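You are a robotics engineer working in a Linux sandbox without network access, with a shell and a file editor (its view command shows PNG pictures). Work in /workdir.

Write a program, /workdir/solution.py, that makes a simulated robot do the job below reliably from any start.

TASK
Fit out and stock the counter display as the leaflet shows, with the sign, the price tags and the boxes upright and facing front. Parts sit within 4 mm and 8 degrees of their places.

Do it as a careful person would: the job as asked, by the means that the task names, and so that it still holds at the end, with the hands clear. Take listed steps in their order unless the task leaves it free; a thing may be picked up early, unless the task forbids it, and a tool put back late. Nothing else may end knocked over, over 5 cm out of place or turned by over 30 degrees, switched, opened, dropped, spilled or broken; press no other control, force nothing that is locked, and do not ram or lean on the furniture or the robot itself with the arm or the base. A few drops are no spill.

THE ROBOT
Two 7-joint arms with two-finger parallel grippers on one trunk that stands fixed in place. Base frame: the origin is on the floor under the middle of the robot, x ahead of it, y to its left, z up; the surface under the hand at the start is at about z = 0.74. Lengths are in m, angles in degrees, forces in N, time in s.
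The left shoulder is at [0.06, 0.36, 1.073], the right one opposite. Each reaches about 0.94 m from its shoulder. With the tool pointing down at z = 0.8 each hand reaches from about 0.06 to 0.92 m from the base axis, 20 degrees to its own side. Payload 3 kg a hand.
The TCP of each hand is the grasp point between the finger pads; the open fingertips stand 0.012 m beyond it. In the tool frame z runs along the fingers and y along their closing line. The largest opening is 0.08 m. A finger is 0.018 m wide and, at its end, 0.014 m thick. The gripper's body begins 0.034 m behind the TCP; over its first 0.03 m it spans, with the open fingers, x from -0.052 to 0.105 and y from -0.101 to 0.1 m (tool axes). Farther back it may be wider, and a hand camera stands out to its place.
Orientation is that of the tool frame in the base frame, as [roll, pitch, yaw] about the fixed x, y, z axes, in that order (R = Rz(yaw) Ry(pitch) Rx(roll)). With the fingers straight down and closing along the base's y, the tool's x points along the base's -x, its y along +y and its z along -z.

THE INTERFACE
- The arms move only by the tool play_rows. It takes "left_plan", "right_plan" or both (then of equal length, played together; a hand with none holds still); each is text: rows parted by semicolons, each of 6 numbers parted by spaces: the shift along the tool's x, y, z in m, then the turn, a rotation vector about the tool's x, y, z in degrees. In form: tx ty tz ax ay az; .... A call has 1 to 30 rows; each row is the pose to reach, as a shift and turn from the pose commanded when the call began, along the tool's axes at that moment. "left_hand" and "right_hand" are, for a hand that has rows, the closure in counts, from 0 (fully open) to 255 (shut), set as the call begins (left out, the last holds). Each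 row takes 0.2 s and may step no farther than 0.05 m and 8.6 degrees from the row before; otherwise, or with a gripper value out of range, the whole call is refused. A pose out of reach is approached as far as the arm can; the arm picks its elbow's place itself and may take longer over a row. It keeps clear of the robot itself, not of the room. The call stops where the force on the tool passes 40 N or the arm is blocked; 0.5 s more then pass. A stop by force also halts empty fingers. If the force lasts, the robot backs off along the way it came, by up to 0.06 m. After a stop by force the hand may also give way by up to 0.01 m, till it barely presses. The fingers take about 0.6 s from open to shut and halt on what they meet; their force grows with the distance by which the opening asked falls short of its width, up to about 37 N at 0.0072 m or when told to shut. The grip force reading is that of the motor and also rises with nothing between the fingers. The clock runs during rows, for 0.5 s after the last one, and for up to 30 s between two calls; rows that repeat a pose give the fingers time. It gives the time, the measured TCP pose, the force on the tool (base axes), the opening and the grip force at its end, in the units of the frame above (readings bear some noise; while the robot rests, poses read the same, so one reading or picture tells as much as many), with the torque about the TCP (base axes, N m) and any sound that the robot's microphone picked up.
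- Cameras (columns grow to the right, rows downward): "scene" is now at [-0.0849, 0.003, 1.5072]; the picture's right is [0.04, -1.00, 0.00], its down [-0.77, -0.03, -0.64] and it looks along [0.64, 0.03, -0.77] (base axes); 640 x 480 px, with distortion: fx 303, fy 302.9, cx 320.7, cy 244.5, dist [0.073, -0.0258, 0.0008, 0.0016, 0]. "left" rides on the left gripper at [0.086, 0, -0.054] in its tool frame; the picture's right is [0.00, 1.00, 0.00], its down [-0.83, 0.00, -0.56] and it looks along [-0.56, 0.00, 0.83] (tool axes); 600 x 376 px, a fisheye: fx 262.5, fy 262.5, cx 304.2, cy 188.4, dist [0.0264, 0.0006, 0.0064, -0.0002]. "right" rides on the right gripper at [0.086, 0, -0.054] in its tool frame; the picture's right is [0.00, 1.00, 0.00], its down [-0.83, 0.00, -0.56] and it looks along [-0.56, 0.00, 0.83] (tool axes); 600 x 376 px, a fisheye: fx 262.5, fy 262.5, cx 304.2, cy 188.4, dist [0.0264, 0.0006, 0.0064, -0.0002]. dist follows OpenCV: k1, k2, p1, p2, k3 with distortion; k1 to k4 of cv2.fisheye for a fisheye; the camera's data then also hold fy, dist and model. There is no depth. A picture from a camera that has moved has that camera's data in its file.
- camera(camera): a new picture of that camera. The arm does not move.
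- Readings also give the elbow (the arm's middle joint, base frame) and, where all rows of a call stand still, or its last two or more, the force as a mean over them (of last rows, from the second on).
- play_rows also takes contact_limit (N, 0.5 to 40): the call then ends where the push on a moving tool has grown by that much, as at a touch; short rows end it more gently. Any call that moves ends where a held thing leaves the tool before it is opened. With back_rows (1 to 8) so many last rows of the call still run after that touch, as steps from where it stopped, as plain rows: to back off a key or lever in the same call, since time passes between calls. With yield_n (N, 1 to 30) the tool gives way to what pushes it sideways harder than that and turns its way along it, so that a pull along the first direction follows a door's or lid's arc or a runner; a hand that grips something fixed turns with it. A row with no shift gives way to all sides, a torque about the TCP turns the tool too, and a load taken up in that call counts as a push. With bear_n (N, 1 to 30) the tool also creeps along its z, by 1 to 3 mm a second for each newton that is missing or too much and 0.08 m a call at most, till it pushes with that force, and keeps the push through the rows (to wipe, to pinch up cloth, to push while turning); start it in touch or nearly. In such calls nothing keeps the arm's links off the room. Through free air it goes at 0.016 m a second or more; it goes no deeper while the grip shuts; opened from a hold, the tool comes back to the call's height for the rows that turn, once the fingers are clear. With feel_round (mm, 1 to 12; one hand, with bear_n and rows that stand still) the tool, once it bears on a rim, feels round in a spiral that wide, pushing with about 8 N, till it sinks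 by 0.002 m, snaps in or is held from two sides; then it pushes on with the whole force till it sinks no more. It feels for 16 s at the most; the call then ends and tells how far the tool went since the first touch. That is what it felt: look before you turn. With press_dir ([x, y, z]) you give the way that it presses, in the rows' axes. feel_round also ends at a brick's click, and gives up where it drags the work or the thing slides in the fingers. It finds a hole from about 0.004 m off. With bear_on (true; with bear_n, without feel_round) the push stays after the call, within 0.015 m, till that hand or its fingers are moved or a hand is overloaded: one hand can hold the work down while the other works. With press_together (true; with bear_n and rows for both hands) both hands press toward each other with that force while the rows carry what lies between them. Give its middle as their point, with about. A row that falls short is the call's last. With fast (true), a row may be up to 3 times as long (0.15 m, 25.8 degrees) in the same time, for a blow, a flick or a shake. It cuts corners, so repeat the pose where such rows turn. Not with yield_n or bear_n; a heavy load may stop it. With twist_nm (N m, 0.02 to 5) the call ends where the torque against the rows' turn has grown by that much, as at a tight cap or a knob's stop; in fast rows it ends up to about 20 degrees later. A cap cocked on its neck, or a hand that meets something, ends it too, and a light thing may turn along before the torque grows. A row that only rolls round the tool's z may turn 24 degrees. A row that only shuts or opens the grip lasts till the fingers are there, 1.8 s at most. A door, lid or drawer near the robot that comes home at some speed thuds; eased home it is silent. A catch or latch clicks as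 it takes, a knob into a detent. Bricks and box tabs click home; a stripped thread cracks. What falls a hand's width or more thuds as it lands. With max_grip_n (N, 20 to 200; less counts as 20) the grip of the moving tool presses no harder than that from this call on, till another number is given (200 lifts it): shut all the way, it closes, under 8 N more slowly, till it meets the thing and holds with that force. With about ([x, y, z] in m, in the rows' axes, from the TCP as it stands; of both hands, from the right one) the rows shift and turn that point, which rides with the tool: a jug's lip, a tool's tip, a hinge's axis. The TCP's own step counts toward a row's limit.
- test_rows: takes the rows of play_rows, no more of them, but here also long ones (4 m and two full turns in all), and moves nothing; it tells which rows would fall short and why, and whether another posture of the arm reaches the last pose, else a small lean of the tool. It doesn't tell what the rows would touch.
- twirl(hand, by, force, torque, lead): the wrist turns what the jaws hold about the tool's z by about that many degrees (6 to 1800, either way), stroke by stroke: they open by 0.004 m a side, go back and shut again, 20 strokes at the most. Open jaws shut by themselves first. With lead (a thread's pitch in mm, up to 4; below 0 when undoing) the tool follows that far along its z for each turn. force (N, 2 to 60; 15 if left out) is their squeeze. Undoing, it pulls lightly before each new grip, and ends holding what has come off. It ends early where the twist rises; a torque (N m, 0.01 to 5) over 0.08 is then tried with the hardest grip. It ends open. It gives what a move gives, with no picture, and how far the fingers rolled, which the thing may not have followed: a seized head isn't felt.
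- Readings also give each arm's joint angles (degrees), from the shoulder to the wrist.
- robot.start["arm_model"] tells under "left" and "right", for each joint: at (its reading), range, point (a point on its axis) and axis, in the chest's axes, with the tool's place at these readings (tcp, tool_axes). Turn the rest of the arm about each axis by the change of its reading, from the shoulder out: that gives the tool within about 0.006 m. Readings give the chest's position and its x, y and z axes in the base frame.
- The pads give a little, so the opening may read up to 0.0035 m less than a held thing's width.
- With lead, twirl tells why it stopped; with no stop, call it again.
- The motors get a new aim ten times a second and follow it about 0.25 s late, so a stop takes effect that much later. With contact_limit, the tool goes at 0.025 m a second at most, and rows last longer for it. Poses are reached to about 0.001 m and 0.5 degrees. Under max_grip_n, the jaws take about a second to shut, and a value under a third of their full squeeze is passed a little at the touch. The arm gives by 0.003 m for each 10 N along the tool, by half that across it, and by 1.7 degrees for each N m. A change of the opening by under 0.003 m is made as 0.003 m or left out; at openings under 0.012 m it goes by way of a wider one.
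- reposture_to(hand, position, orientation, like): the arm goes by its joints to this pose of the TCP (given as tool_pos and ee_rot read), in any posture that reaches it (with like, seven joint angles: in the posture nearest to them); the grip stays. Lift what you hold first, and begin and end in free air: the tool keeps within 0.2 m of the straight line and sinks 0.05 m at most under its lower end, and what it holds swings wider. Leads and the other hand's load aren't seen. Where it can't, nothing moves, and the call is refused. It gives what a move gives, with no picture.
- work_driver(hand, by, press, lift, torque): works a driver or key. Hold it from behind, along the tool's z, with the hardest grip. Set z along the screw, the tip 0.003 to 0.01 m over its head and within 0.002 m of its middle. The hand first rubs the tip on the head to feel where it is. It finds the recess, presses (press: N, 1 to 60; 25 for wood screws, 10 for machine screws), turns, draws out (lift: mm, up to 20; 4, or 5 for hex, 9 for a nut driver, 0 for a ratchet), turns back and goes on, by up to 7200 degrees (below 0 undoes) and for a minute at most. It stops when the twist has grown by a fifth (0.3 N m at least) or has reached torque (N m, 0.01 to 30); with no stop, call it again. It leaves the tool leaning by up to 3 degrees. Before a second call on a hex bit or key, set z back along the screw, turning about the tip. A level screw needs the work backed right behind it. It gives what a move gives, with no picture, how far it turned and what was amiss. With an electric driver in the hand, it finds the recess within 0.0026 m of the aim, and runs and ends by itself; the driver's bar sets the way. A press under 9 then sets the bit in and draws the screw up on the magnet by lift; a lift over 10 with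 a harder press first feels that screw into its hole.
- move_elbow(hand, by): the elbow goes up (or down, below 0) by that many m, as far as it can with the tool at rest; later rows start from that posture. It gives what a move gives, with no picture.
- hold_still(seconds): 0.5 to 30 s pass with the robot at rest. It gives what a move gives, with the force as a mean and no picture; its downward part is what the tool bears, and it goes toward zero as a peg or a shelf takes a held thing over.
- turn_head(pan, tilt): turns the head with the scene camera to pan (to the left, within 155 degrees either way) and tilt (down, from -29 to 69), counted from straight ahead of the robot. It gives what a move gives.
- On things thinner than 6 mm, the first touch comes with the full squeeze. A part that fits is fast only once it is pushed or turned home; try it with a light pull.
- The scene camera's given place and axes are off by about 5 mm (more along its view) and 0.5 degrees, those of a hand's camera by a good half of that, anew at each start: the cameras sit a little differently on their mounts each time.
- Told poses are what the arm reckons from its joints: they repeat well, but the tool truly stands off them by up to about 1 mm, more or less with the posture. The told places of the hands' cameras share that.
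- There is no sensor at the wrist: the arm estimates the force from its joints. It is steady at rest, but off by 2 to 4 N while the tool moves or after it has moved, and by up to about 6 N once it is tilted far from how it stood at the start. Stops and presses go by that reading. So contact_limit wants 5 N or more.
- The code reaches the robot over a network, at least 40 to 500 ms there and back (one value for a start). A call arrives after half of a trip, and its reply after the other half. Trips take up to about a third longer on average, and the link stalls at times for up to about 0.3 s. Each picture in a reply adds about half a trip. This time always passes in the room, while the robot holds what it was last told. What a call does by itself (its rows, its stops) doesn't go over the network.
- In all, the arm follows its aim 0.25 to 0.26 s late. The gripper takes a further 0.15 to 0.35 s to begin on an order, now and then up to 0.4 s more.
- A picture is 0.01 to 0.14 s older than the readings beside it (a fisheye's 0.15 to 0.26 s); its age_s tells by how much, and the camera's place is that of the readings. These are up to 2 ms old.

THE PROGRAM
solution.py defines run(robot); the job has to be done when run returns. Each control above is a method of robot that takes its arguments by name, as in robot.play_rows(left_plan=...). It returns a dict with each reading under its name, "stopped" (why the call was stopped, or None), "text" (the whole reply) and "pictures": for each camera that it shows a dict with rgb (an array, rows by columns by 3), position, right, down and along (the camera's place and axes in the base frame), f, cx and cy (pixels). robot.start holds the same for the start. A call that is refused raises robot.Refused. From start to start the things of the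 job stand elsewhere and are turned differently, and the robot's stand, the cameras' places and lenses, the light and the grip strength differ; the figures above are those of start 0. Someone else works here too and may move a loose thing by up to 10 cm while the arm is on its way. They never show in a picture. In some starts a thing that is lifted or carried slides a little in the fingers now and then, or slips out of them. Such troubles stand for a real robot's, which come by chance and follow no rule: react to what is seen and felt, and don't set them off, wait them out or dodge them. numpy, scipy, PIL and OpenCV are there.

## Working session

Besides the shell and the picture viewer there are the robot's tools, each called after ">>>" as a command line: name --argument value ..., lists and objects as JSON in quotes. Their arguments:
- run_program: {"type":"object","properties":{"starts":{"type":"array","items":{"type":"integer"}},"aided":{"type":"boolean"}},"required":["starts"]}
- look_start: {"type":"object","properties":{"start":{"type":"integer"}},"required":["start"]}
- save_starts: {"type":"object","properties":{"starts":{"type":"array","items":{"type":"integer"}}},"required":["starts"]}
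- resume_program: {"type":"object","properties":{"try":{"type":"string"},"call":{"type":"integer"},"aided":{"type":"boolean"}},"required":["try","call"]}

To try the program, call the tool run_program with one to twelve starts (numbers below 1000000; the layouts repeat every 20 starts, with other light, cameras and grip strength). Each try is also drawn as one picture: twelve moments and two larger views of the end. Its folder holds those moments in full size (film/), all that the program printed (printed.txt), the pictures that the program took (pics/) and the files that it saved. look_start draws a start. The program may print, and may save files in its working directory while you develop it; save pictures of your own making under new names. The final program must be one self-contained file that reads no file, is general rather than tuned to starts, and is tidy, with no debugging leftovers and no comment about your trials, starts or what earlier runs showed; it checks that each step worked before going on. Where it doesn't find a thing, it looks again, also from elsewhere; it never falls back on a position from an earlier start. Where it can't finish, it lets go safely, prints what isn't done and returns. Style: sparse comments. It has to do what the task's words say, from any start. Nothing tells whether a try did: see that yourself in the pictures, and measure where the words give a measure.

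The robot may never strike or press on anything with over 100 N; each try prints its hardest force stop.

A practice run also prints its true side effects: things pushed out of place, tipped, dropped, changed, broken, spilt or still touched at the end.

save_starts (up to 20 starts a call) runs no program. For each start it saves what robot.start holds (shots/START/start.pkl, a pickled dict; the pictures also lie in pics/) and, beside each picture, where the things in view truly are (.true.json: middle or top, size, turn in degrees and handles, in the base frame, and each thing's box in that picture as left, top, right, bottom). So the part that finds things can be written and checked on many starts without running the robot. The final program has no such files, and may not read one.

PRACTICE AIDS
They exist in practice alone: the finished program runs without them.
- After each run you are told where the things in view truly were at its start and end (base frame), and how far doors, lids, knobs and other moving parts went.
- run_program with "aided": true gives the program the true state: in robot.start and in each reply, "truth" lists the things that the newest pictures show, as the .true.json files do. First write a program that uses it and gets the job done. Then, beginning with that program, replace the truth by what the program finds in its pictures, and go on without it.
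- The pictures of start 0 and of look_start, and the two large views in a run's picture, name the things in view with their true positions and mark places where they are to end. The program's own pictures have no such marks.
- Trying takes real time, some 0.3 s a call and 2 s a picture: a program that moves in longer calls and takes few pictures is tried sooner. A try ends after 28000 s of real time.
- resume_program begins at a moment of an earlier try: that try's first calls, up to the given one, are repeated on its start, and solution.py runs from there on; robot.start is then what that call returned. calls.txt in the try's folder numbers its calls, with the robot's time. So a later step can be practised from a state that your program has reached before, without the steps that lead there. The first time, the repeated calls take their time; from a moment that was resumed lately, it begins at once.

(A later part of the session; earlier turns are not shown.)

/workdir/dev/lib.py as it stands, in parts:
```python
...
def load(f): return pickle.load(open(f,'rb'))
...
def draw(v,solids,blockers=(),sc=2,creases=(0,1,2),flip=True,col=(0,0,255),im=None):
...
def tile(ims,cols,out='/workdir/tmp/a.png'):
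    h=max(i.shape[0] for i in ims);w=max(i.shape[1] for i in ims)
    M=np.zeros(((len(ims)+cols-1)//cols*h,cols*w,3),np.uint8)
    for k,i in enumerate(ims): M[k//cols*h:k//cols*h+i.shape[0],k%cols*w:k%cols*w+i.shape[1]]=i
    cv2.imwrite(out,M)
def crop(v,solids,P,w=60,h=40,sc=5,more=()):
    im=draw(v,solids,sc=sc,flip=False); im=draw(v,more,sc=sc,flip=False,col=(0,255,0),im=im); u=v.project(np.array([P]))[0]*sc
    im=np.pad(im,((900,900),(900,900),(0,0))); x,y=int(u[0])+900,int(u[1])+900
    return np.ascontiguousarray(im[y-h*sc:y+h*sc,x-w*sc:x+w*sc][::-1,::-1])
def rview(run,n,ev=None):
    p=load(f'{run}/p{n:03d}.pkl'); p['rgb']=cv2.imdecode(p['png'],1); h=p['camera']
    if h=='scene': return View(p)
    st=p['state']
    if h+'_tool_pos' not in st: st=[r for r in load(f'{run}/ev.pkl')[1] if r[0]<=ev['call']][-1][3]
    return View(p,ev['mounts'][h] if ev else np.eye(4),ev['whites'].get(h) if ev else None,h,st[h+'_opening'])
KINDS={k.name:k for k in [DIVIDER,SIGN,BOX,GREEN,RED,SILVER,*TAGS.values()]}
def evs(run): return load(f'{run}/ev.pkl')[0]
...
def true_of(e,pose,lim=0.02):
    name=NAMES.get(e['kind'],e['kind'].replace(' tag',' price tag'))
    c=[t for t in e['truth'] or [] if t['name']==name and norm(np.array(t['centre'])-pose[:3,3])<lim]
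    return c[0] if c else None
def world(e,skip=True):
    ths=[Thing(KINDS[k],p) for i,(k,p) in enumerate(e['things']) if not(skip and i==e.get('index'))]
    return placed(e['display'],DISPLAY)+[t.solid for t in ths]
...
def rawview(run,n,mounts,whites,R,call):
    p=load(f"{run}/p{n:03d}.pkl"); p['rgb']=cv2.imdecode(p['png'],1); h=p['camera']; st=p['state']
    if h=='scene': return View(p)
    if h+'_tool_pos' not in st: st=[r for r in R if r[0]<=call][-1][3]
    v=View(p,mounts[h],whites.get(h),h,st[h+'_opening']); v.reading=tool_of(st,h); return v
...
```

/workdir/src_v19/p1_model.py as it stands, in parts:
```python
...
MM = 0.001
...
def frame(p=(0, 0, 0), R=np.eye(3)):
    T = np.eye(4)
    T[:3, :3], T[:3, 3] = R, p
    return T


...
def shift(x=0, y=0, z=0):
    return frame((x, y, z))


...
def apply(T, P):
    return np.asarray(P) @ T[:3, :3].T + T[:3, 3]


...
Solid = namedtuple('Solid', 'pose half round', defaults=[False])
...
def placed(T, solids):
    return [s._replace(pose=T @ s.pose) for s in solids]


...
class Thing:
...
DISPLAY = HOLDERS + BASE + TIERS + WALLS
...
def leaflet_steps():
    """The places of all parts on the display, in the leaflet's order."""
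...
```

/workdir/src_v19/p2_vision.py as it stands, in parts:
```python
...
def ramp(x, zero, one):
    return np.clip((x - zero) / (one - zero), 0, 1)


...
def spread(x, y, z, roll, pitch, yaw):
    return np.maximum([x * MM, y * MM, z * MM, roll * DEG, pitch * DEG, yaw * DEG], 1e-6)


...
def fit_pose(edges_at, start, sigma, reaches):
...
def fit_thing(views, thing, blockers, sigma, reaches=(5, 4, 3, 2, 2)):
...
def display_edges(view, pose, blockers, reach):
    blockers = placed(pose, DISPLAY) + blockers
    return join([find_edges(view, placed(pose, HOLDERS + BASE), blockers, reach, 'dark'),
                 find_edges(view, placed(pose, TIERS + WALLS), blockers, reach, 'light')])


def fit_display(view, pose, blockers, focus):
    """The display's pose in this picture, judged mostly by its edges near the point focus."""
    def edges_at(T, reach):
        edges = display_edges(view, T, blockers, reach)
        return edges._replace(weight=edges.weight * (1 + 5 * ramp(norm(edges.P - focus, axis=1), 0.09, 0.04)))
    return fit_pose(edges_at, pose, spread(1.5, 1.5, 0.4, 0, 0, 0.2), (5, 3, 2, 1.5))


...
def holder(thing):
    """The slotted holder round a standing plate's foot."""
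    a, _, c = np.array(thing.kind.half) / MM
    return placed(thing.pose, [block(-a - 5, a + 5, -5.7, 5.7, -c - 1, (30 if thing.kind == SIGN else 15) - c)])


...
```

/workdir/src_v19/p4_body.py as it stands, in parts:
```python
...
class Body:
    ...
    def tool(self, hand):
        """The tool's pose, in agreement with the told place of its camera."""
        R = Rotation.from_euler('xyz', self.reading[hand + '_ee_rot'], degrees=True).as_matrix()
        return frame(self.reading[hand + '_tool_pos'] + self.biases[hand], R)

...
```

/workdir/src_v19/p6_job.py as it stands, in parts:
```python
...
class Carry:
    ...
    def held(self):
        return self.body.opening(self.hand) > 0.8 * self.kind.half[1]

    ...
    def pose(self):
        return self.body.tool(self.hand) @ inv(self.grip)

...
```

```bash
cd /workdir && cat > tmp/t65.py <<'EOF'
exec(open('/workdir/dev/lib.py').read())
run='/workdir/runs/037_start120'; E=evs(run); ims=[]
for e in E:
    if e['pic'] in (48,49) and e['what'] in('again','post'):
        v=rview(run,e['pic'],e); k=KINDS[e['kind']]; f=e['fit'][0]; t=true_of(e,f)
        T=shift(*t['centre'])@frame(R=f[:3,:3])
        ims.append(np.ascontiguousarray(draw(v,[],sc=1)))
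        ims.append(crop(v,[],f[:3,3],w=75,h=47,sc=4))
        ims.append(crop(v,[Thing(k,f).solid],f[:3,3],w=75,h=47,sc=4,more=[Thing(k,e['pose']).solid]))
        print(apply(inv(f),v.eye)/MM)
tile(ims,3)
EOF
python3 tmp/t65.py; head -8 runs/037_start120/log.txt | cut -c1-200; grep -E 'sight|off' runs/037_start120/log.txt | head -30
```

```text
[-109.38  -70.8   158.12]
[  9.58 -98.24 175.83]
   #11 reposture_to left [25.1, 34.4, 1.0, 63.8, -0.3, 81.6, -84.1]
   #21 reposture_to right [22.4, 29.7, 0.0, 71.3, -0.2, 79.4, -87.8]
  calibrated p7 #22 0.73 [699.1 -28.8 739.8] 1.5 ([0.699, -0.027, 0.797], 1.0)
   #28 reposture_to right [-45.9, -35.1, 0.6, 140.5, 0.6, 74.6, -45.5]
   #34 reposture_to left [50.0, -16.4, 1.6, 145.4, 0.8, 51.0, 51.1]
  survey p12 #35 20 red; red[-0.0 2.3 0.2] y0 ; red[-3.5 90.4 0.2] y4 ; gre; gre; gre; sil[-0.7 -0.1 0.2] y-0 ; sil[-2.6 0.7 0.2] y-0 ; sil[-1.6 -0.0 0.2] y0 ; box[0.7 -0.1 -0.3] y-1; box[0.4 0.1 -0.3
upper divider: r c1.1 s3 cam-1 ln0 rl0 rel[-0 0] t=83
   #37 reposture_to left [-46.1, -34.5, 1.1, 140.1, 0.3, 74.5, -45.3]
  sight p16 #55 sup0.77/824 [0.2 0.2 -0.8 0.0]
  sight p17 #61 sup0.88/971 [0.1 0.2 -1.0 0.0]
  note p18 #70 off [0.6 0.2 -0.1 0.0 0.1 -0.1] true[1.0 0.1 0.6] y0 t0
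  sight p22 #88 sup0.81/740 [-0.5 -1.3 -1.2 -0.0]
  sight p23 #94 sup0.78/769 [-0.3 -1.1 -1.5 0.1]
  note p24 #102 off [-1.2 -0.4 -0.1 -0.0 -0.1 -0.3] true[2.0 -0.0 0.2] y-1 t0
  sight p28 #122 sup0.77/345 [1.2 1.0 0.1 -0.0]
  sight p29 #128 sup0.86/375 [1.3 0.9 0.1 -0.1]
  note p30 #141 off [1.7 1.6 0.0 0.0 -0.0 0.1] true[0.7 1.5 1.0] y-1 t0
  sight p34 #158 sup0.78/535 [0.5 1.6 -0.0 0.1]
  sight p35 #164 sup0.69/477 [0.8 0.7 0.0 -0.2]
  note p36 #173 off [0.3 0.5 -0.0 -0.0 0.1 -0.0] true[0.1 1.3 -0.0] y-1 t0
  sight p40 #196 sup0.71/440 [-1.6 -1.1 -1.4 -0.1]
  sight p41 #202 sup0.60/344 [-1.3 -1.0 -1.4 -0.1]
  note p42 #211 off [-2.1 -0.4 -0.0 -0.0 -0.0 0.0] true[-0.5 0.6 -0.0] y0 t0
  sight p46 #232 sup0.76/381 [0.3 1.5 -0.3 0.0]
  sight p47 #238 sup0.65/268 [-0.2 1.9 0.0 0.3]
```

View /workdir/tmp/a.png

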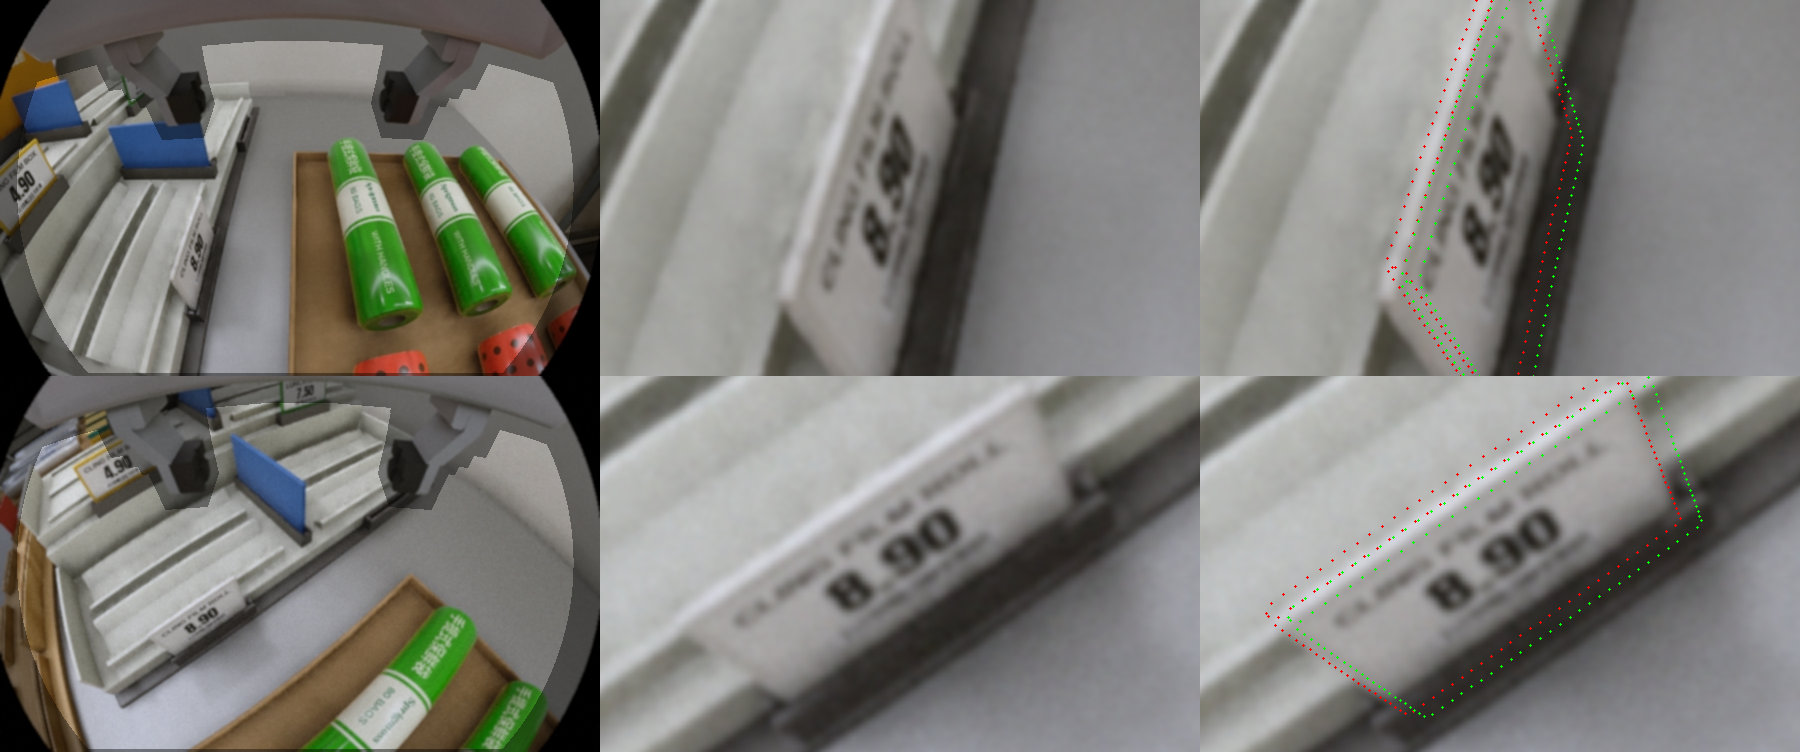

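```bash
cd /workdir && python3 - <<'EOF'
exec(open('/workdir/dev/lib.py').read())
import collections
S=collections.defaultdict(list)
for run in sorted(glob.glob('runs/037_*')+glob.glob('runs/029_*')+glob.glob('runs/024_*')):
    E=evs(run)
    for i,e in enumerate(E):
        if e['what']=='post':
            a=E[i+1] if i+1<len(E) and E[i+1]['what']=='again' else None
            S[e['kind']].append((e['fit'][1],e['fit'][3],a and a['fit'][1],a and a['fit'][3],run[-3:]))
for k,v in S.items():
    s=np.array([x[0] for x in v]); print(k,len(v),'first',np.percentile(s,[0,5,25,50]).round(2),'again',sorted([(round(x[2],2),round(x[3],2),x[4]) for x in v if x[2]])[:7], sum(1 for x in v if x[2]))
EOF
cat > tmp/t66.py <<'EOF'
exec(open('/workdir/dev/lib.py').read())
# calibration views: residual of each view alone, by whether a reposture came before it
out=[]
for run in sorted(glob.glob('runs/037_*')+glob.glob('runs/029_*')):
    E,R=load(run+'/ev.pkl'); e=E[0]
    calls=[l.split() for l in open(run+'/calls.txt')]; calls=[c for c in calls if c and c[0].isdigit()]
    cams=[i for i,c in enumerate(calls) if c[3]=='camera']
    nx=E[1]; D=nx['display']; td=[t for t in e['truth'] if t['name']=='counter display'][0]
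    s=''
    for n in range(2,8):
        v=rawview(run,n,nx['mounts'],nx['whites'],R,3)
        f=fit_pose(lambda T,r: display_edges(v,T,[Thing(KINDS[k],p).solid for k,p in e['things']],r),D,spread(3,3,0.2,0,0,0.2),(5,3,2,1.5))
        s+=' %s%s'%('*' if calls[cams[n-1]-1][3]=='reposture_to' else ' ',((f.pose-D)[:2,3]/MM).round(1))
    print(run[-3:],((D[:2,3]-td['centre'][:2])/MM).round(1),s)
EOF
python3 tmp/t66.py
```

```text
divider 72 first [0.94 0.96 1.   1.  ] again [] 0
sign 40 first [0.85 0.89 0.95 1.  ] again [(np.float64(0.8), np.float64(1.0), 't92'), (np.float64(0.81), np.float64(0.86), 't98'), (np.float64(0.83), np.float64(0.91), '112'), (np.float64(0.83), np.float64(0.98), '113'), (np.float64(0.83), np.float64(0.98), '123'), (np.float64(0.88), np.float64(0.9), 't90'), (np.float64(0.89), np.float64(0.7), '115')] 12
yellow tag 36 first [0.87 0.9  0.91 0.94] again [] 0
green tag 36 first [0.78 0.8  0.84 0.86] again [(np.float64(0.72), np.float64(0.74), 't83'), (np.float64(0.8), np.float64(0.65), '101')] 2
white tag 35 first [0.59 0.72 0.86 0.89] again [(np.float64(0.47), np.float64(0.47), '120'), (np.float64(0.67), np.float64(0.55), 't98'), (np.float64(0.76), np.float64(0.56), '106')] 3
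red tag 40 first [0.49 0.81 0.94 0.96] again [(np.float64(0.29), np.float64(0.14), '103'), (np.float64(0.73), np.float64(0.64), '128'), (np.float64(0.8), np.float64(0.73), '108'), (np.float64(0.86), np.float64(0.79), '100')] 4
box 183 first [0.36 0.73 0.92 0.96] again [(np.float64(0.74), np.float64(0.73), '113'), (np.float64(0.76), np.float64(0.87), '111'), (np.float64(0.8), np.float64(0.83), '110'), (np.float64(0.86), np.float64(0.9), '118'), (np.float64(0.86), np.float64(0.97), '100'), (np.float64(0.95), np.float64(0.85), '107')] 6
green roll 112 first [0.52 0.58 0.68 0.72] again [(np.float64(0.55), np.float64(0.91), '118'), (np.float64(0.57), np.float64(0.83), '118'), (np.float64(0.61), np.float64(0.94), '115'), (np.float64(0.63), np.float64(0.91), 't86'), (np.float64(0.66), np.float64(0.63), '107'), (np.float64(0.7), np.float64(0.76), '106'), (np.float64(0.72), np.float64(0.69), '108')] 8
red roll 111 first [0.54 0.62 0.72 0.79] again [(np.float64(0.57), np.float64(0.83), '107'), (np.float64(0.68), np.float64(0.97), '110'), (np.float64(0.7), np.float64(0.74), '123'), (np.float64(0.71), np.float64(0.73), '127'), (np.float64(0.72), np.float64(0.6), 't92'), (np.float64(0.84), np.float64(0.72), '108'), (np.float64(0.92), np.float64(0.96), 't89')] 7
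silver roll 100 first [0.46 0.54 0.71 0.82] again [(np.float64(0.5), np.float64(0.74), 't84'), (np.float64(0.61), np.float64(0.84), '113'), (np.float64(0.68), np.float64(0.63), '104'), (np.float64(0.69), np.float64(0.79), '118'), (np.float64(0.71), np.float64(0.81), '123'), (np.float64(0.73), np.float64(0.9), 't85'), (np.float64(0.77), np.float64(0.99), '101')] 11
100 [1.6 0.3]  *[1.  0.1]  [-0.4  0.5]  [-0.8 -0. ] *[-0.4 -0.7]  [-0.  -0.4]  [0.1 0.1]
101 [-0.4  0.4]   [ 0.3 -0.9]  [ 0.2 -0.5]  [ 0.7 -0.1] *[-0.6  0.1]  [-0.5  0.5]  [-0.9  0.7]
102 [-1.3  0.7]   [ 0.6 -0.7]  [0.1 0.2]  [0.5 0.6] *[-1.  -0.2]  [-0.3  0.2]  [-0.7 -0.1]
103 [-0.6  0.5]   [ 0.5 -0.6]  [ 0.  -0.1]  [0.7 0.6]  [-0.4 -0.4]  [-0.6 -0.4] *[-0.6  0.8]
104 [-1.2 -0. ]   [ 0.7 -0.4]  [0.4 0.9]  [0.  1.6] *[-0.2 -0.6]  [-0.2 -0.5]  [-1.1 -0.7]
105 [-1.3  0.8]   [ 0.3 -0.5]  [0.1 0. ]  [0.2 0.4] *[-0.1 -0.3]  [-0.3  0. ]  [-0.5 -0.1]
106 [-1.7  1.3]   [ 0.8 -1.4]  [ 0.8 -0.3]  [1.5 0.1] *[-2.   0.2]  [-0.4  0.5]  [-1.7  1.3]
107 [-0.2 -1.1]  *[0.5 0.4]  [-0.1 -0.2]  [-0.   0.2] *[-0.1  3.3] *[-0.6 -0.2]  [0.1 0. ]
108 [ 1.1 -0.5]  *[-0.7 -0.7]  [-0.2 -0.7]  [ 0.1 -1. ]  [-0.3  0.9] *[-0.   0.6]  [0.8 0.6]
109 [-0.3  0.9]   [-0.1 -0.4]  [-0.6 -0.2]  [-0.3 -0.4] *[-0.   0.3]  [0.3 0.3]  [0.3 0. ]
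110 [-1.2  2.4]  *[ 0.4 -0.5]  [-0.3 -0. ]  [ 0.1 -0.1] *[-0.7  0.1]  [0.1 0.2]  [-0.3  0.2]
111 [-1.5 -0.7]   [0.4 0.2]  [-0.2  0.2]  [-0.3  0.6]  [ 0.3 -0.4]  [-0.2 -0.7] *[-0.7 -0.8]
112 [0.3 0.1]  *[-0.4 -0.3]  [-0.6 -0.5]  [-0.2 -0.5]  [0.2 0.6]  [0.2 0.2] *[0.4 0.1]
113 [0.9 0.2]  *[-0.4 -0.6]  [-0.7  0.2]  [-0.7 -0.2]  [0.2 0.3]  [ 0.2 -0.2]  [ 0.5 -0.1]
114 [-1.4  0.2]   [ 0.1 -0.1]  [-0.2  0.1]  [-0.7  0.3]  [0.2 0.1]  [ 0.2 -0. ]  [-0.1 -0.3]
115 [-0.9 -0.5]   [-0.3 -0. ]  [-0.3  0.2]  [-0.7  0. ] *[0.2 0.6]  [ 0.7 -0.5]  [-0.1 -0.7]
116 [-1.1  0.1]   [ 0.2 -0.6]  [ 0.2 -0. ]  [0.5 0.3]  [-0.1  0.1] *[-0.3 -0.1]  [-0.8  0. ]
117 [-0.3 -0.3]   [0.6 0.4]  [0.  0.4]  [-0.4  1.1] *[-0.1 -0.7]  [ 0.2 -0.4]  [-0.5 -0.7]
118 [-0.3 -1.3]   [-0.3 -0.3]  [-0.5 -0.2]  [-0.2 -0.4] *[0.3 0.9]  [0.3 0. ]  [ 0.1 -0.4]
119 [-1.5  0.6]   [ 0.5 -0.2]  [-0.1  0.1] *[-0.2  0.4]  [-0.3 -0.1]  [-0.4 -0.2]  [-0.1 -0.1]
120 [ 0.1 -1.8]   [0.3 0.9]  [-0.   0.5] *[-0.2  0.9]  [ 0.1 -1.6]  [ 0.1 -0.6] *[-0.3 -0.8]
123 [ 0.7 -0.2]   [-0.1 -0.3]  [-0.2  0. ]  [-0.2  0.2]  [0.1 0.2]  [0.2 0.1] *[-0.3 -0.7]
127 [ 0.5 -0. ]   [-0.2 -0.5]  [-0.1 -0.5]  [-0.1 -0.9]  [-0.6  0.7] *[ 0.1 -0. ]  [0.3 1.2]
128 [-0.4 -0.3]   [0.7 0.1]  [-0.1  0.2]  [-0.1  0.2]  [-0.4 -0.8] *[-0.2 -0.2]  [-0.5  0.4]
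```

```bash
cd /workdir && cat > tmp/t67.py <<'EOF'
exec(open('/workdir/dev/lib.py').read())
rows=[]
for run in sorted(glob.glob('runs/037_*')+glob.glob('runs/029_*')+glob.glob('runs/024_*')):
    E,R=load(run+'/ev.pkl')
    TTs=[e['truth'] for e in E if e['truth']]
    D=E[-1]['display'].copy(); td=[t for TT in TTs for t in TT if t['name']=='counter display']
    D[:2,3]=td[-1]['centre'][:2]
    for i,e in enumerate(E):
        if e['what']=='post' and e['fit'][1]>0.55:
            k=KINDS[e['kind']]; f=e['fit'][0]
            p=min((p for p in leaflet_steps() if p.kind==k),key=lambda p:norm((D@p.pose-f)[:3,3]))
            t=true_of(e,f,0.008)
            if not t: continue
            v=rview(run,e['pic'],e); bl=[Thing(KINDS[kk],pp).solid for kk,pp in e['things']]
            tr=apply(inv(D@p.pose),t['centre'])/MM
            a=apply(inv(e['display']@p.pose),f[:3,3])/MM
            def edges_at(T,reach,R0=0.16,R1=0.10):
                ed=display_edges(v,T,bl,reach)
                return ed._replace(weight=ed.weight*(1+5*ramp(norm(ed.P-f[:3,3],axis=1),R0,R1)))
            g=fit_display(v,e['display'],bl,f[:3,3]); b=apply(inv(g.pose@p.pose),f[:3,3])/MM
            g2=fit_pose(edges_at,e['display'],spread(1.5,1.5,0.4,0,0,0.2),(5,3,2,1.5)); c=apply(inv(g2.pose@p.pose),f[:3,3])/MM
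            rows.append((run[-3:],p.name,k.name,tr,a,b,c,g.support))
pickle.dump(rows,open('tmp/rows67.pkl','wb'))
EOF
time python3 tmp/t67.py; cat > tmp/t68.py <<'EOF'
import pickle,numpy as np
np.set_printoptions(precision=2,suppress=True,linewidth=170)
rows=pickle.load(open('/workdir/tmp/rows67.pkl','rb'))
for k in sorted(set(r[2] for r in rows)):
    r=[x for x in rows if x[2]==k]; tr,a,b,c=(np.array([x[i] for x in r]) for i in (3,4,5,6))
    print('%-12s n%3d true sd'%(k,len(r)),tr.std(0)[:2],*['| %s %s %s'%(n,(m-tr).mean(0)[:2],(m-tr).std(0)[:2]) for n,m in (('glob',a),('rel',b),('rel2',c),('mix',0.4*a+0.6*c))],'sup',np.min([x[7] for x in r]).round(2))
EOF
python3 tmp/t68.py
```

```text
box          n182 true sd [1.06 1.18] | glob [-0.05  0.69] [0.85 0.85] | rel [-0.25  0.42] [0.77 0.64] | rel2 [-0.3  0.4] [1.02 0.65] | mix [-0.2   0.52] [0.84 0.62] sup 0.65
divider      n 72 true sd [0.82 0.55] | glob [0.71 0.29] [0.97 0.73] | rel [0.42 0.28] [0.69 0.68] | rel2 [0.41 0.46] [0.79 0.74] | mix [0.53 0.39] [0.81 0.65] sup 0.64
green tag    n 36 true sd [0.72 0.68] | glob [-1.34  1.08] [1.13 0.73] | rel [-0.76  1.29] [0.87 0.79] | rel2 [-0.71  1.19] [0.92 0.81] | mix [-0.96  1.15] [0.98 0.73] sup 0.63
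red roll     n 34 true sd [1.16 0.97] | glob [-0.3   0.15] [1.   0.89] | rel [0.09 0.44] [0.63 0.77] | rel2 [0.05 0.4 ] [1.26 0.9 ] | mix [-0.09  0.3 ] [1.01 0.78] sup 0.49
red tag      n 39 true sd [3.97 8.99] | glob [0.05 0.69] [1.17 0.64] | rel [-0.04 -0.49] [0.85 0.79] | rel2 [0.23 0.2 ] [0.9  0.89] | mix [0.16 0.4 ] [0.93 0.7 ] sup 0.37
sign         n 40 true sd [0.59 0.98] | glob [0.07 0.32] [0.74 1.4 ] | rel [-0.24  0.41] [0.69 1.18] | rel2 [-0.2   0.45] [0.7  1.16] | mix [-0.09  0.4 ] [0.69 1.24] sup 0.76
silver roll  n 93 true sd [1.31 0.78] | glob [0.21 0.57] [0.8  0.89] | rel [0.05 1.03] [0.97 0.85] | rel2 [0.09 1.24] [1.37 0.92] | mix [0.14 0.98] [1.  0.8] sup 0.46
white tag    n 35 true sd [0.75 0.59] | glob [-0.01  0.05] [1.13 0.86] | rel [ 0.24 -1.31] [1.31 1.  ] | rel2 [ 0.12 -1.31] [1.36 0.79] | mix [ 0.07 -0.77] [1.21 0.73] sup 0.38
yellow tag   n 36 true sd [0.64 0.8 ] | glob [0.5  0.25] [0.8  0.81] | rel [0.04 0.24] [0.55 0.74] | rel2 [0.07 0.17] [0.54 0.77] | mix [0.24 0.2 ] [0.62 0.74] sup 0.65
real	1m56.372s
user	1m52.917s
sys	0m1.467s
```

```bash
cd /workdir && grep -n "blend(target" src_v1[5-9]*/p6_job.py | cut -c1-220; cat > tmp/t69.py <<'EOF'
import pickle,numpy as np
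np.set_printoptions(precision=2,suppress=True,linewidth=170)
rows=pickle.load(open('/workdir/tmp/rows63.pkl','rb'))
for batch in ('024','029','037'):
  for k in ('box','red roll','silver roll'):
    r=[x for x in rows if x['kind']==k and x['slid']<0.5 and batch in x['run'] and not np.isnan(x['final'])]
    f=np.array([x['final'] for x in r]); X=np.array([[1,np.clip(x['near'],-2,2)*(x['nends']>0.6),x['held'],x['sight']] for x in r])
    b=np.linalg.lstsq(X,f,rcond=None)[0]
    print(batch,k,len(r),'mean %.2f sd %.2f'%(f.mean(),f.std()),'coef',b,'res %.2f'%(f-X@b).std())
for x in sorted([x for x in rows if not np.isnan(x['final'])],key=lambda x:-abs(x['final']))[:22]: print({k:(round(float(v),1) if not isinstance(v,str) else v) for k,v in x.items() if k not in('kind',)})
EOF
python3 tmp/t69.py
```

```text
src_v19/p6_job.py:117:        return blend(target, fit.pose @ inv(self.display) @ target, 1 if self.kind.form == 'plate' else 0.6)
024 box 44 mean 0.41 sd 1.07 coef [-0.8  -0.04  0.22 -1.09] res 0.86
024 red roll 10 mean 0.63 sd 0.60 coef [ 0.42 -0.49  0.6  -0.35] res 0.27
024 silver roll 30 mean 0.96 sd 1.06 coef [ 0.01 -0.45  0.16 -0.97] res 0.73
029 box 40 mean 0.21 sd 1.23 coef [-1.15  0.64 -0.48 -0.98] res 0.96
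029 red roll 10 mean 0.21 sd 0.86 coef [-0.72  1.05 -0.67 -1.22] res 0.27
029 silver roll 28 mean 0.73 sd 1.30 coef [ 0.73 -0.58  1.42 -0.82] res 0.99
037 box 44 mean -0.25 sd 0.68 coef [-0.56  0.7   0.07 -0.42] res 0.56
037 red roll 11 mean 0.59 sd 1.73 coef [1.63 0.99 0.21 1.5 ] res 0.86
037 silver roll 32 mean 0.09 sd 0.80 coef [ 0.46  0.69  0.77 -0.26] res 0.63
{'run': '037_start117', 'place': 'red roll, back', 'near': 1.3, 'nends': 0.9, 'held': 1.0, 'hsup': 0.5, 'hends': 0.5, 'te': 3.2, 'final': 4.6, 'post': 2.2, 'along': 68.8, 'slid': 0.0, 'pic': 114.0, 'sight': 0.4}
{'run': '029_start105', 'place': 'silver roll, back', 'near': 0.5, 'nends': 0.5, 'held': 0.2, 'hsup': 0.7, 'hends': 0.8, 'te': 0.6, 'final': 3.6, 'post': 3.4, 'along': 68.4, 'slid': 0.0, 'pic': 116.0, 'sight': 0.0}
{'run': '029_start110', 'place': 'silver roll, back', 'near': -0.4, 'nends': 1.0, 'held': -0.8, 'hsup': 0.7, 'hends': 0.9, 'te': 0.8, 'final': 3.5, 'post': 2.7, 'along': 70.3, 'slid': 0.0, 'pic': 118.0, 'sight': -1.1}
{'run': '037_start123', 'place': 'red roll, back', 'near': 2.1, 'nends': 0.9, 'held': 1.5, 'hsup': 0.4, 'hends': 0.5, 'te': 3.5, 'final': 3.2, 'post': 3.1, 'along': 65.6, 'slid': 0.0, 'pic': 108.0, 'sight': -0.5}
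{'run': '/024_start91', 'place': 'box, back', 'near': 0.1, 'nends': 0.9, 'held': 0.4, 'hsup': 1.0, 'hends': 1.0, 'te': 1.8, 'final': 3.2, 'post': 1.5, 'along': 39.0, 'slid': 0.0, 'pic': 58.0, 'sight': -1.2}
{'run': '029_start106', 'place': 'silver roll, top', 'near': -0.0, 'nends': 1.0, 'held': -0.2, 'hsup': 0.7, 'hends': 0.6, 'te': -0.0, 'final': 3.0, 'post': 0.7, 'along': 24.9, 'slid': 0.0, 'pic': 135.0, 'sight': -2.8}
{'run': '/024_start86', 'place': 'silver roll, top', 'near': 0.2, 'nends': 1.0, 'held': 1.5, 'hsup': 0.9, 'hends': 1.0, 'te': 3.6, 'final': 2.9, 'post': 1.2, 'along': 23.4, 'slid': 0.0, 'pic': 133.0, 'sight': -1.3}
{'run': '029_start106', 'place': 'top box, front', 'near': 4.5, 'nends': 1.0, 'held': -0.6, 'hsup': 1.0, 'hends': 1.0, 'te': 0.8, 'final': 2.8, 'post': 1.1, 'along': 89.0, 'slid': 0.0, 'pic': 79.0, 'sight': -1.3}
{'run': '029_start106', 'place': 'silver roll, front', 'near': 0.0, 'nends': 0.8, 'held': -0.4, 'hsup': 0.7, 'hends': 0.8, 'te': -0.3, 'final': 2.8, 'post': 0.9, 'along': 48.4, 'slid': 0.0, 'pic': 123.0, 'sight': -2.8}
{'run': '029_start106', 'place': 'box, front', 'near': 0.2, 'nends': 0.7, 'held': -0.5, 'hsup': 1.0, 'hends': 1.0, 'te': -0.1, 'final': 2.8, 'post': 0.9, 'along': 30.9, 'slid': 0.0, 'pic': 65.0, 'sight': -1.7}
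{'run': '/024_start90', 'place': 'silver roll, front', 'near': -1.0, 'nends': 1.0, 'held': -0.9, 'hsup': 0.8, 'hends': 0.9, 'te': -0.6, 'final': 2.8, 'post': 1.0, 'along': 55.6, 'slid': 0.0, 'pic': 119.0, 'sight': -1.4}
{'run': '/024_start90', 'place': 'silver roll, back', 'near': -0.2, 'nends': 1.0, 'held': 0.1, 'hsup': 0.7, 'hends': 0.9, 'te': -0.3, 'final': 2.7, 'post': 0.8, 'along': 65.4, 'slid': 0.0, 'pic': 113.0, 'sight': -1.7}
{'run': '/024_start90', 'place': 'top box, front', 'near': -0.8, 'nends': 0.7, 'held': -1.1, 'hsup': 0.8, 'hends': 0.9, 'te': 0.1, 'final': 2.7, 'post': 1.4, 'along': 26.3, 'slid': 0.0, 'pic': 76.0, 'sight': -1.7}
{'run': '/024_start91', 'place': 'silver roll, back', 'near': -0.3, 'nends': 0.8, 'held': -0.6, 'hsup': 0.8, 'hends': 0.6, 'te': 1.3, 'final': 2.5, 'post': 1.6, 'along': 63.0, 'slid': 0.0, 'pic': 118.0, 'sight': -2.5}
{'run': '/024_start90', 'place': 'silver roll, top', 'near': -0.1, 'nends': 1.0, 'held': 0.4, 'hsup': 0.9, 'hends': 1.0, 'te': 0.9, 'final': 2.2, 'post': 0.2, 'along': 25.1, 'slid': 0.0, 'pic': 131.0, 'sight': -1.4}
{'run': '029_start104', 'place': 'box, back', 'near': -0.5, 'nends': 0.7, 'held': -1.3, 'hsup': 0.8, 'hends': 0.8, 'te': 0.1, 'final': -2.2, 'post': -1.1, 'along': 38.7, 'slid': 0.0, 'pic': 59.0, 'sight': -0.1}
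{'run': '029_start106', 'place': 'top box, back', 'near': -0.1, 'nends': 0.8, 'held': -1.0, 'hsup': 1.0, 'hends': 1.0, 'te': -0.3, 'final': 2.2, 'post': 0.5, 'along': 30.5, 'slid': 0.0, 'pic': 71.0, 'sight': -2.1}
{'run': '029_start106', 'place': 'box, back', 'near': -0.0, 'nends': 0.9, 'held': -1.4, 'hsup': 0.9, 'hends': 0.8, 'te': -0.3, 'final': 2.2, 'post': 0.3, 'along': 38.6, 'slid': 0.0, 'pic': 59.0, 'sight': -2.1}
{'run': '029_start105', 'place': 'box, back', 'near': -0.5, 'nends': 0.8, 'held': -1.0, 'hsup': 0.9, 'hends': 1.0, 'te': 0.1, 'final': -2.1, 'post': -1.6, 'along': 38.2, 'slid': 0.0, 'pic': 61.0, 'sight': -0.2}
{'run': '029_start111', 'place': 'silver roll, top', 'near': -2.1, 'nends': 0.6, 'held': -0.4, 'hsup': 1.0, 'hends': 1.0, 'te': -0.1, 'final': 2.1, 'post': 0.9, 'along': 27.0, 'slid': 0.0, 'pic': 130.0, 'sight': -1.1}
{'run': '037_start127', 'place': 'silver roll, back', 'near': -0.5, 'nends': 1.0, 'held': -1.4, 'hsup': 0.9, 'hends': 0.9, 'te': 0.3, 'final': -2.0, 'post': -1.3, 'along': 66.8, 'slid': 0.0, 'pic': 126.0, 'sight': -0.6}
{'run': '037_start123', 'place': 'silver roll, front', 'near': -0.8, 'nends': 0.9, 'held': -1.1, 'hsup': 0.7, 'hends': 0.6, 'te': 0.3, 'final': -1.9, 'post': -1.5, 'along': 52.1, 'slid': 0.0, 'pic': 127.0, 'sight': -0.5}
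```

```bash
cd /workdir && cat > tmp/t70.py <<'EOF'
exec(open('/workdir/dev/lib.py').read())
for run in sorted(glob.glob('runs/037_*')+glob.glob('runs/029_*')+glob.glob('runs/024_*')):
    E=evs(run)
    for i,e in enumerate(E):
        if e['what']=='again' and (e['fit'][1]<0.7 or e['fit'][3]<0.55):
            k=KINDS[e['kind']]; f=e['fit'][0]; th=Thing(k,f)
            vs=[rview(run,E[i-1]['pic'],e),rview(run,e['pic'],e)]
            bl=world(e)+(holder(Thing(k,e['pose'])) if k.form=='plate' else [])
            fs=[fit_thing([v],th,bl,spread(1,1,0.3,0,0,0),(3,2,2)) for v in vs]
            t=true_of(e,f,0.15)
            print(run[-3:],e['pic'],E[i-1]['what'],k.name,'joint %.2f e%.2f'%(e['fit'][1],e['fit'][3]),['%.2f e%.2f'%(x.support,x.ends) for x in fs],t and '%.0f'%(norm(t['centre']-f[:3,3])/MM), E[i+1]['what'])
EOF
python3 tmp/t70.py
```

```text
t83 105 pre white tag joint 0.20 e0.29 ['0.08 e0.11', '0.25 e0.36'] 40 note
t83 141 pre white tag joint 0.20 e0.27 ['0.07 e0.11', '0.27 e0.36'] 33 note
t83 158 pre white tag joint 0.21 e0.28 ['0.11 e0.19', '0.33 e0.44'] 40 noteTraceback (most recent call last):
  File "/workdir/tmp/t70.py", line 11, in <module>
    print(run[-3:],e['pic'],E[i-1]['what'],k.name,'joint %.2f e%.2f'%(e['fit'][1],e['fit'][3]),['%.2f e%.2f'%(x.support,x.ends) for x in fs],t and '%.0f'%(norm(t['centre']-f[:3,3])/MM), E[i+1]['what'])
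                                                                                                                                                                                          ~^^^^^
IndexError: list index out of range
```

```bash
cd /workdir && sed -i "s/, E\[i+1\]\['what'\])/)/" tmp/t70.py && python3 tmp/t70.py | tail -n +4
```

```text
t84 135 post silver roll joint 0.50 e0.74 ['0.57 e0.95', '0.78 e0.53'] 45
t86 100 post green roll joint 0.63 e0.91 ['0.57 e1.00', '0.79 e0.88'] None
t98 48 pre white tag joint 0.61 e0.51 ['0.57 e0.51', '1.00 e1.00'] 1
t98 54 post white tag joint 0.67 e0.55 ['0.70 e0.37', '0.64 e0.86'] 2
101 131 pre silver roll joint 0.19 e0.05 ['0.23 e0.02', '0.20 e0.12'] None
103 53 post red tag joint 0.29 e0.14 ['0.52 e0.18', '0.06 e0.13'] 28
104 137 post silver roll joint 0.68 e0.63 ['0.56 e0.97', '0.88 e0.58'] 47
105 114 pre silver roll joint 0.89 e0.54 ['0.86 e0.44', '0.94 e0.81'] 1
106 95 post green roll joint 0.70 e0.76 ['0.73 e1.00', '0.93 e0.93'] None
107 123 post green roll joint 0.66 e0.63 ['0.48 e0.45', '0.78 e0.87'] None
107 154 post red roll joint 0.57 e0.83 ['0.53 e0.48', '0.58 e0.95'] 46
110 109 post red roll joint 0.68 e0.97 ['0.78 e1.00', '0.79 e0.97'] 2
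113 145 post silver roll joint 0.61 e0.84 ['0.54 e0.81', '0.69 e0.84'] 46
115 105 post green roll joint 0.61 e0.94 ['0.64 e0.95', '0.69 e0.86'] None
118 101 post green roll joint 0.55 e0.91 ['0.56 e0.89', '0.58 e0.93'] None
118 142 post silver roll joint 0.69 e0.79 ['0.71 e0.72', '0.61 e0.67'] 47
118 146 post green roll joint 0.57 e0.83 ['0.58 e0.82', '0.54 e0.95'] None
120 49 post white tag joint 0.47 e0.47 ['0.77 e0.56', '0.73 e0.36'] 1
123 112 post red roll joint 0.70 e0.74 ['0.67 e0.70', '0.73 e0.97'] 1
```

```bash
cd /workdir && cat > tmp/t71.py <<'EOF'
exec(open('/workdir/dev/lib.py').read())
rng=np.random.default_rng(1); real=[]; fake=[]
for run in sorted(glob.glob('runs/037_*')+glob.glob('runs/029_*')+glob.glob('runs/024_*')):
    E=evs(run)
    for i,e in enumerate(E):
        if e['what']=='grasp': g=e
        if e['what']=='sight':
            real.append((round(e['fit'][1],2),e['fit'][2],run[-3:],e['pic'],g['place']))
            if rng.random()<0.12:
                w=E[i-1]; v=rview(run,e['pic'],e); a=rng.uniform(0,6.3); r=rng.uniform(0.02,0.1); M=shift(r*np.cos(a),r*np.sin(a))
                k=KINDS[w['kind']]; held=v.tool@inv(w['grip'])
                bl=[Thing(KINDS[kk],M@pp).solid for j,(kk,pp) in enumerate(e['things']) if j!=w['index']]+[Solid(held,np.array(k.half)+2*MM)]
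                f=fit_display(v,M@e['display'],bl,held[:3,3]); fake.append(f.support)
print(sorted(real)[:14]); print(len(fake),np.percentile(fake,[10,50,75,90,97,100]))
EOF
python3 tmp/t71.py
```

```text
[(np.float64(0.26), np.int64(366), '117', 17, 'upper divider'), (np.float64(0.34), np.int64(203), '106', 131, 'red roll, top'), (np.float64(0.35), np.int64(179), '108', 78, 'top box, front'), (np.float64(0.39), np.int64(133), '107', 159, 'silver roll, top'), (np.float64(0.4), np.int64(264), '106', 100, 'green roll, top'), (np.float64(0.4), np.int64(274), '108', 60, 'box, back'), (np.float64(0.41), np.int64(258), '123', 104, 'green roll, top'), (np.float64(0.41), np.int64(282), '111', 96, 'green roll, top'), (np.float64(0.42), np.int64(270), '105', 99, 'green roll, top'), (np.float64(0.44), np.int64(268), 't86', 98, 'green roll, top'), (np.float64(0.44), np.int64(278), '108', 134, 'silver roll, top'), (np.float64(0.44), np.int64(300), '112', 97, 'green roll, top'), (np.float64(0.45), np.int64(116), 't99', 29, 'sign'), (np.float64(0.45), np.int64(139), '128', 132, 'red roll, top')]
97 [0.05 0.18 0.24 0.3  0.42 0.51]
```

```bash
cd /workdir && sed -n 12,40p runs/037_start117/log.txt | cut -c1-170; cat > tmp/t72.py <<'EOF'
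exec(open('/workdir/dev/lib.py').read())
run='/workdir/runs/037_start117'; E=evs(run); ims=[]
for e in E:
    if e['pic'] in (16,17) and e['what'] in('sight',):
        v=rview(run,e['pic'],e)
        ims.append(draw(v,placed(e['fit'][0],DISPLAY),placed(e['fit'][0],DISPLAY),sc=1.5,creases=()))
tile(ims,2)
EOF
python3 tmp/t72.py
```

```text
  down p16 #57 short0.7 F[0.9 -0.7 -0.1]  q[31 40 2 86 -1 54 -144]
  watch p17 #58 op3.4 F[0.9 -0.7 -0.1] true[0.9 1.3 -0.1] y-0 t0 d[-0.3 0.2 0.0 -0.1 0.0 0.2]
  sight p17 #58 sup0.26/366 [0.9 -0.5 0.5 0.0]
  note p17 #58 CARRY the display is not where it was
   #59 hold_still right [31.3, 40.4, 1.6, 85.6, -1.3, 54.3, -143.9]
  down p17 #66 short0.8 F[-0.4 0.9 -0.2]  q[33 6 1 160 -0 13 -56]
  down p17 #70 short2.0 F[-1.2 -0.5 3.0]  q[33 11 1 159 -1 10 -55]
  note p17 #72 SETBACK the display is not where it was
   #77 reposture_to left [28.2, 2.1, 6.3, 110.5, 0.0, 67.4, 29.7]
   #87 reposture_to right [48.7, 5.3, 3.4, 112.4, -17.0, 58.5, 80.4]
  calibrated p24 #93 0.79 [589.8 27.8 739.7] -92.6 ([0.59, 0.028, 0.797], -93.0)
upper divider: r c1.3 s3 cam-1 ln0 rl0 rel[0 0] t=199
  pre p25 #95 sup1.00 [0.7 0.1 -0.1 -0.0 -0.1 0.4] e1.00 true[-0.4 0.2 0.2] y-0 t0
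  near p26 #101 sup1.00 [-0.1 0.1 0.0 -0.0 0.0 -0.2] e1.00 true[-0.3 0.2 0.2] y-0 t0
  gripped p27 #105 op3.4 F[0.2 -0.1 -0.6] true[-0.5 0.2 0.2] y-0 t0 d[0.0 -0.0 0.0 -0.0 -0.0 0.0]
  watch p28 #108 op3.4 F[0.5 1.1 -0.1] true[0.7 -1.2 -0.6] y-0 t0 d[-0.2 0.3 0.0 0.1 0.0 -0.1]
  sight p28 #108 sup0.78/795 [1.3 0.4 -0.1 0.0]
  down p28 #113 short0.2 F[0.4 0.3 -1.0]  q[31 41 2 84 -2 54 36]
  watch p29 #114 op3.4 F[0.4 0.3 -1.0] true[0.9 -1.0 -0.3] y-0 t0 d[-0.2 0.3 0.0 0.0 0.0 -0.1]
  sight p29 #114 sup0.73/717 [1.2 0.5 -0.3 0.0]
  down p29 #118 short3.1 F[0.4 0.4 3.2]  q[31 43 2 84 -1 52 36]
  post p30 #123 sup1.00 [1.2 -0.9 -0.1 0.0 0.1 0.2] e1.00 true[-0.6 0.6 0.8] y-1 t0
  note p30 #123 off [1.1 -0.7 -0.1 0.0 0.1 0.2] true[0.4 -0.0 0.7] y-0 t0
lower divider: l c1.5 s3 cam-1 ln0 rl0 rel[0 0] t=255
   #126 reposture_to right [-45.7, -34.9, 0.6, 140.5, 0.5, 74.3, -45.5]
  pre p31 #128 sup1.00 [0.5 -1.5 -0.1 0.0 0.1 0.2] e1.00 true[-0.2 0.5 0.1] y0 t0
  near p32 #133 sup1.00 [0.0 0.2 0.0 -0.0 -0.0 0.1] e1.00 true[-0.2 0.3 0.1] y0 t0
  gripped p33 #139 op3.4 F[-1.5 -0.5 1.7] true[-0.2 -0.1 0.1] y0 t0 d[-0.0 -0.0 -0.0 -0.0 0.0 0.0]
  watch p34 #143 op3.4 F[0.2 -0.6 -0.7] true[-2.1 -1.6 0.4] y-1 t0 d[-0.1 0.2 -0.0 -0.1 0.0 -0.0]
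```

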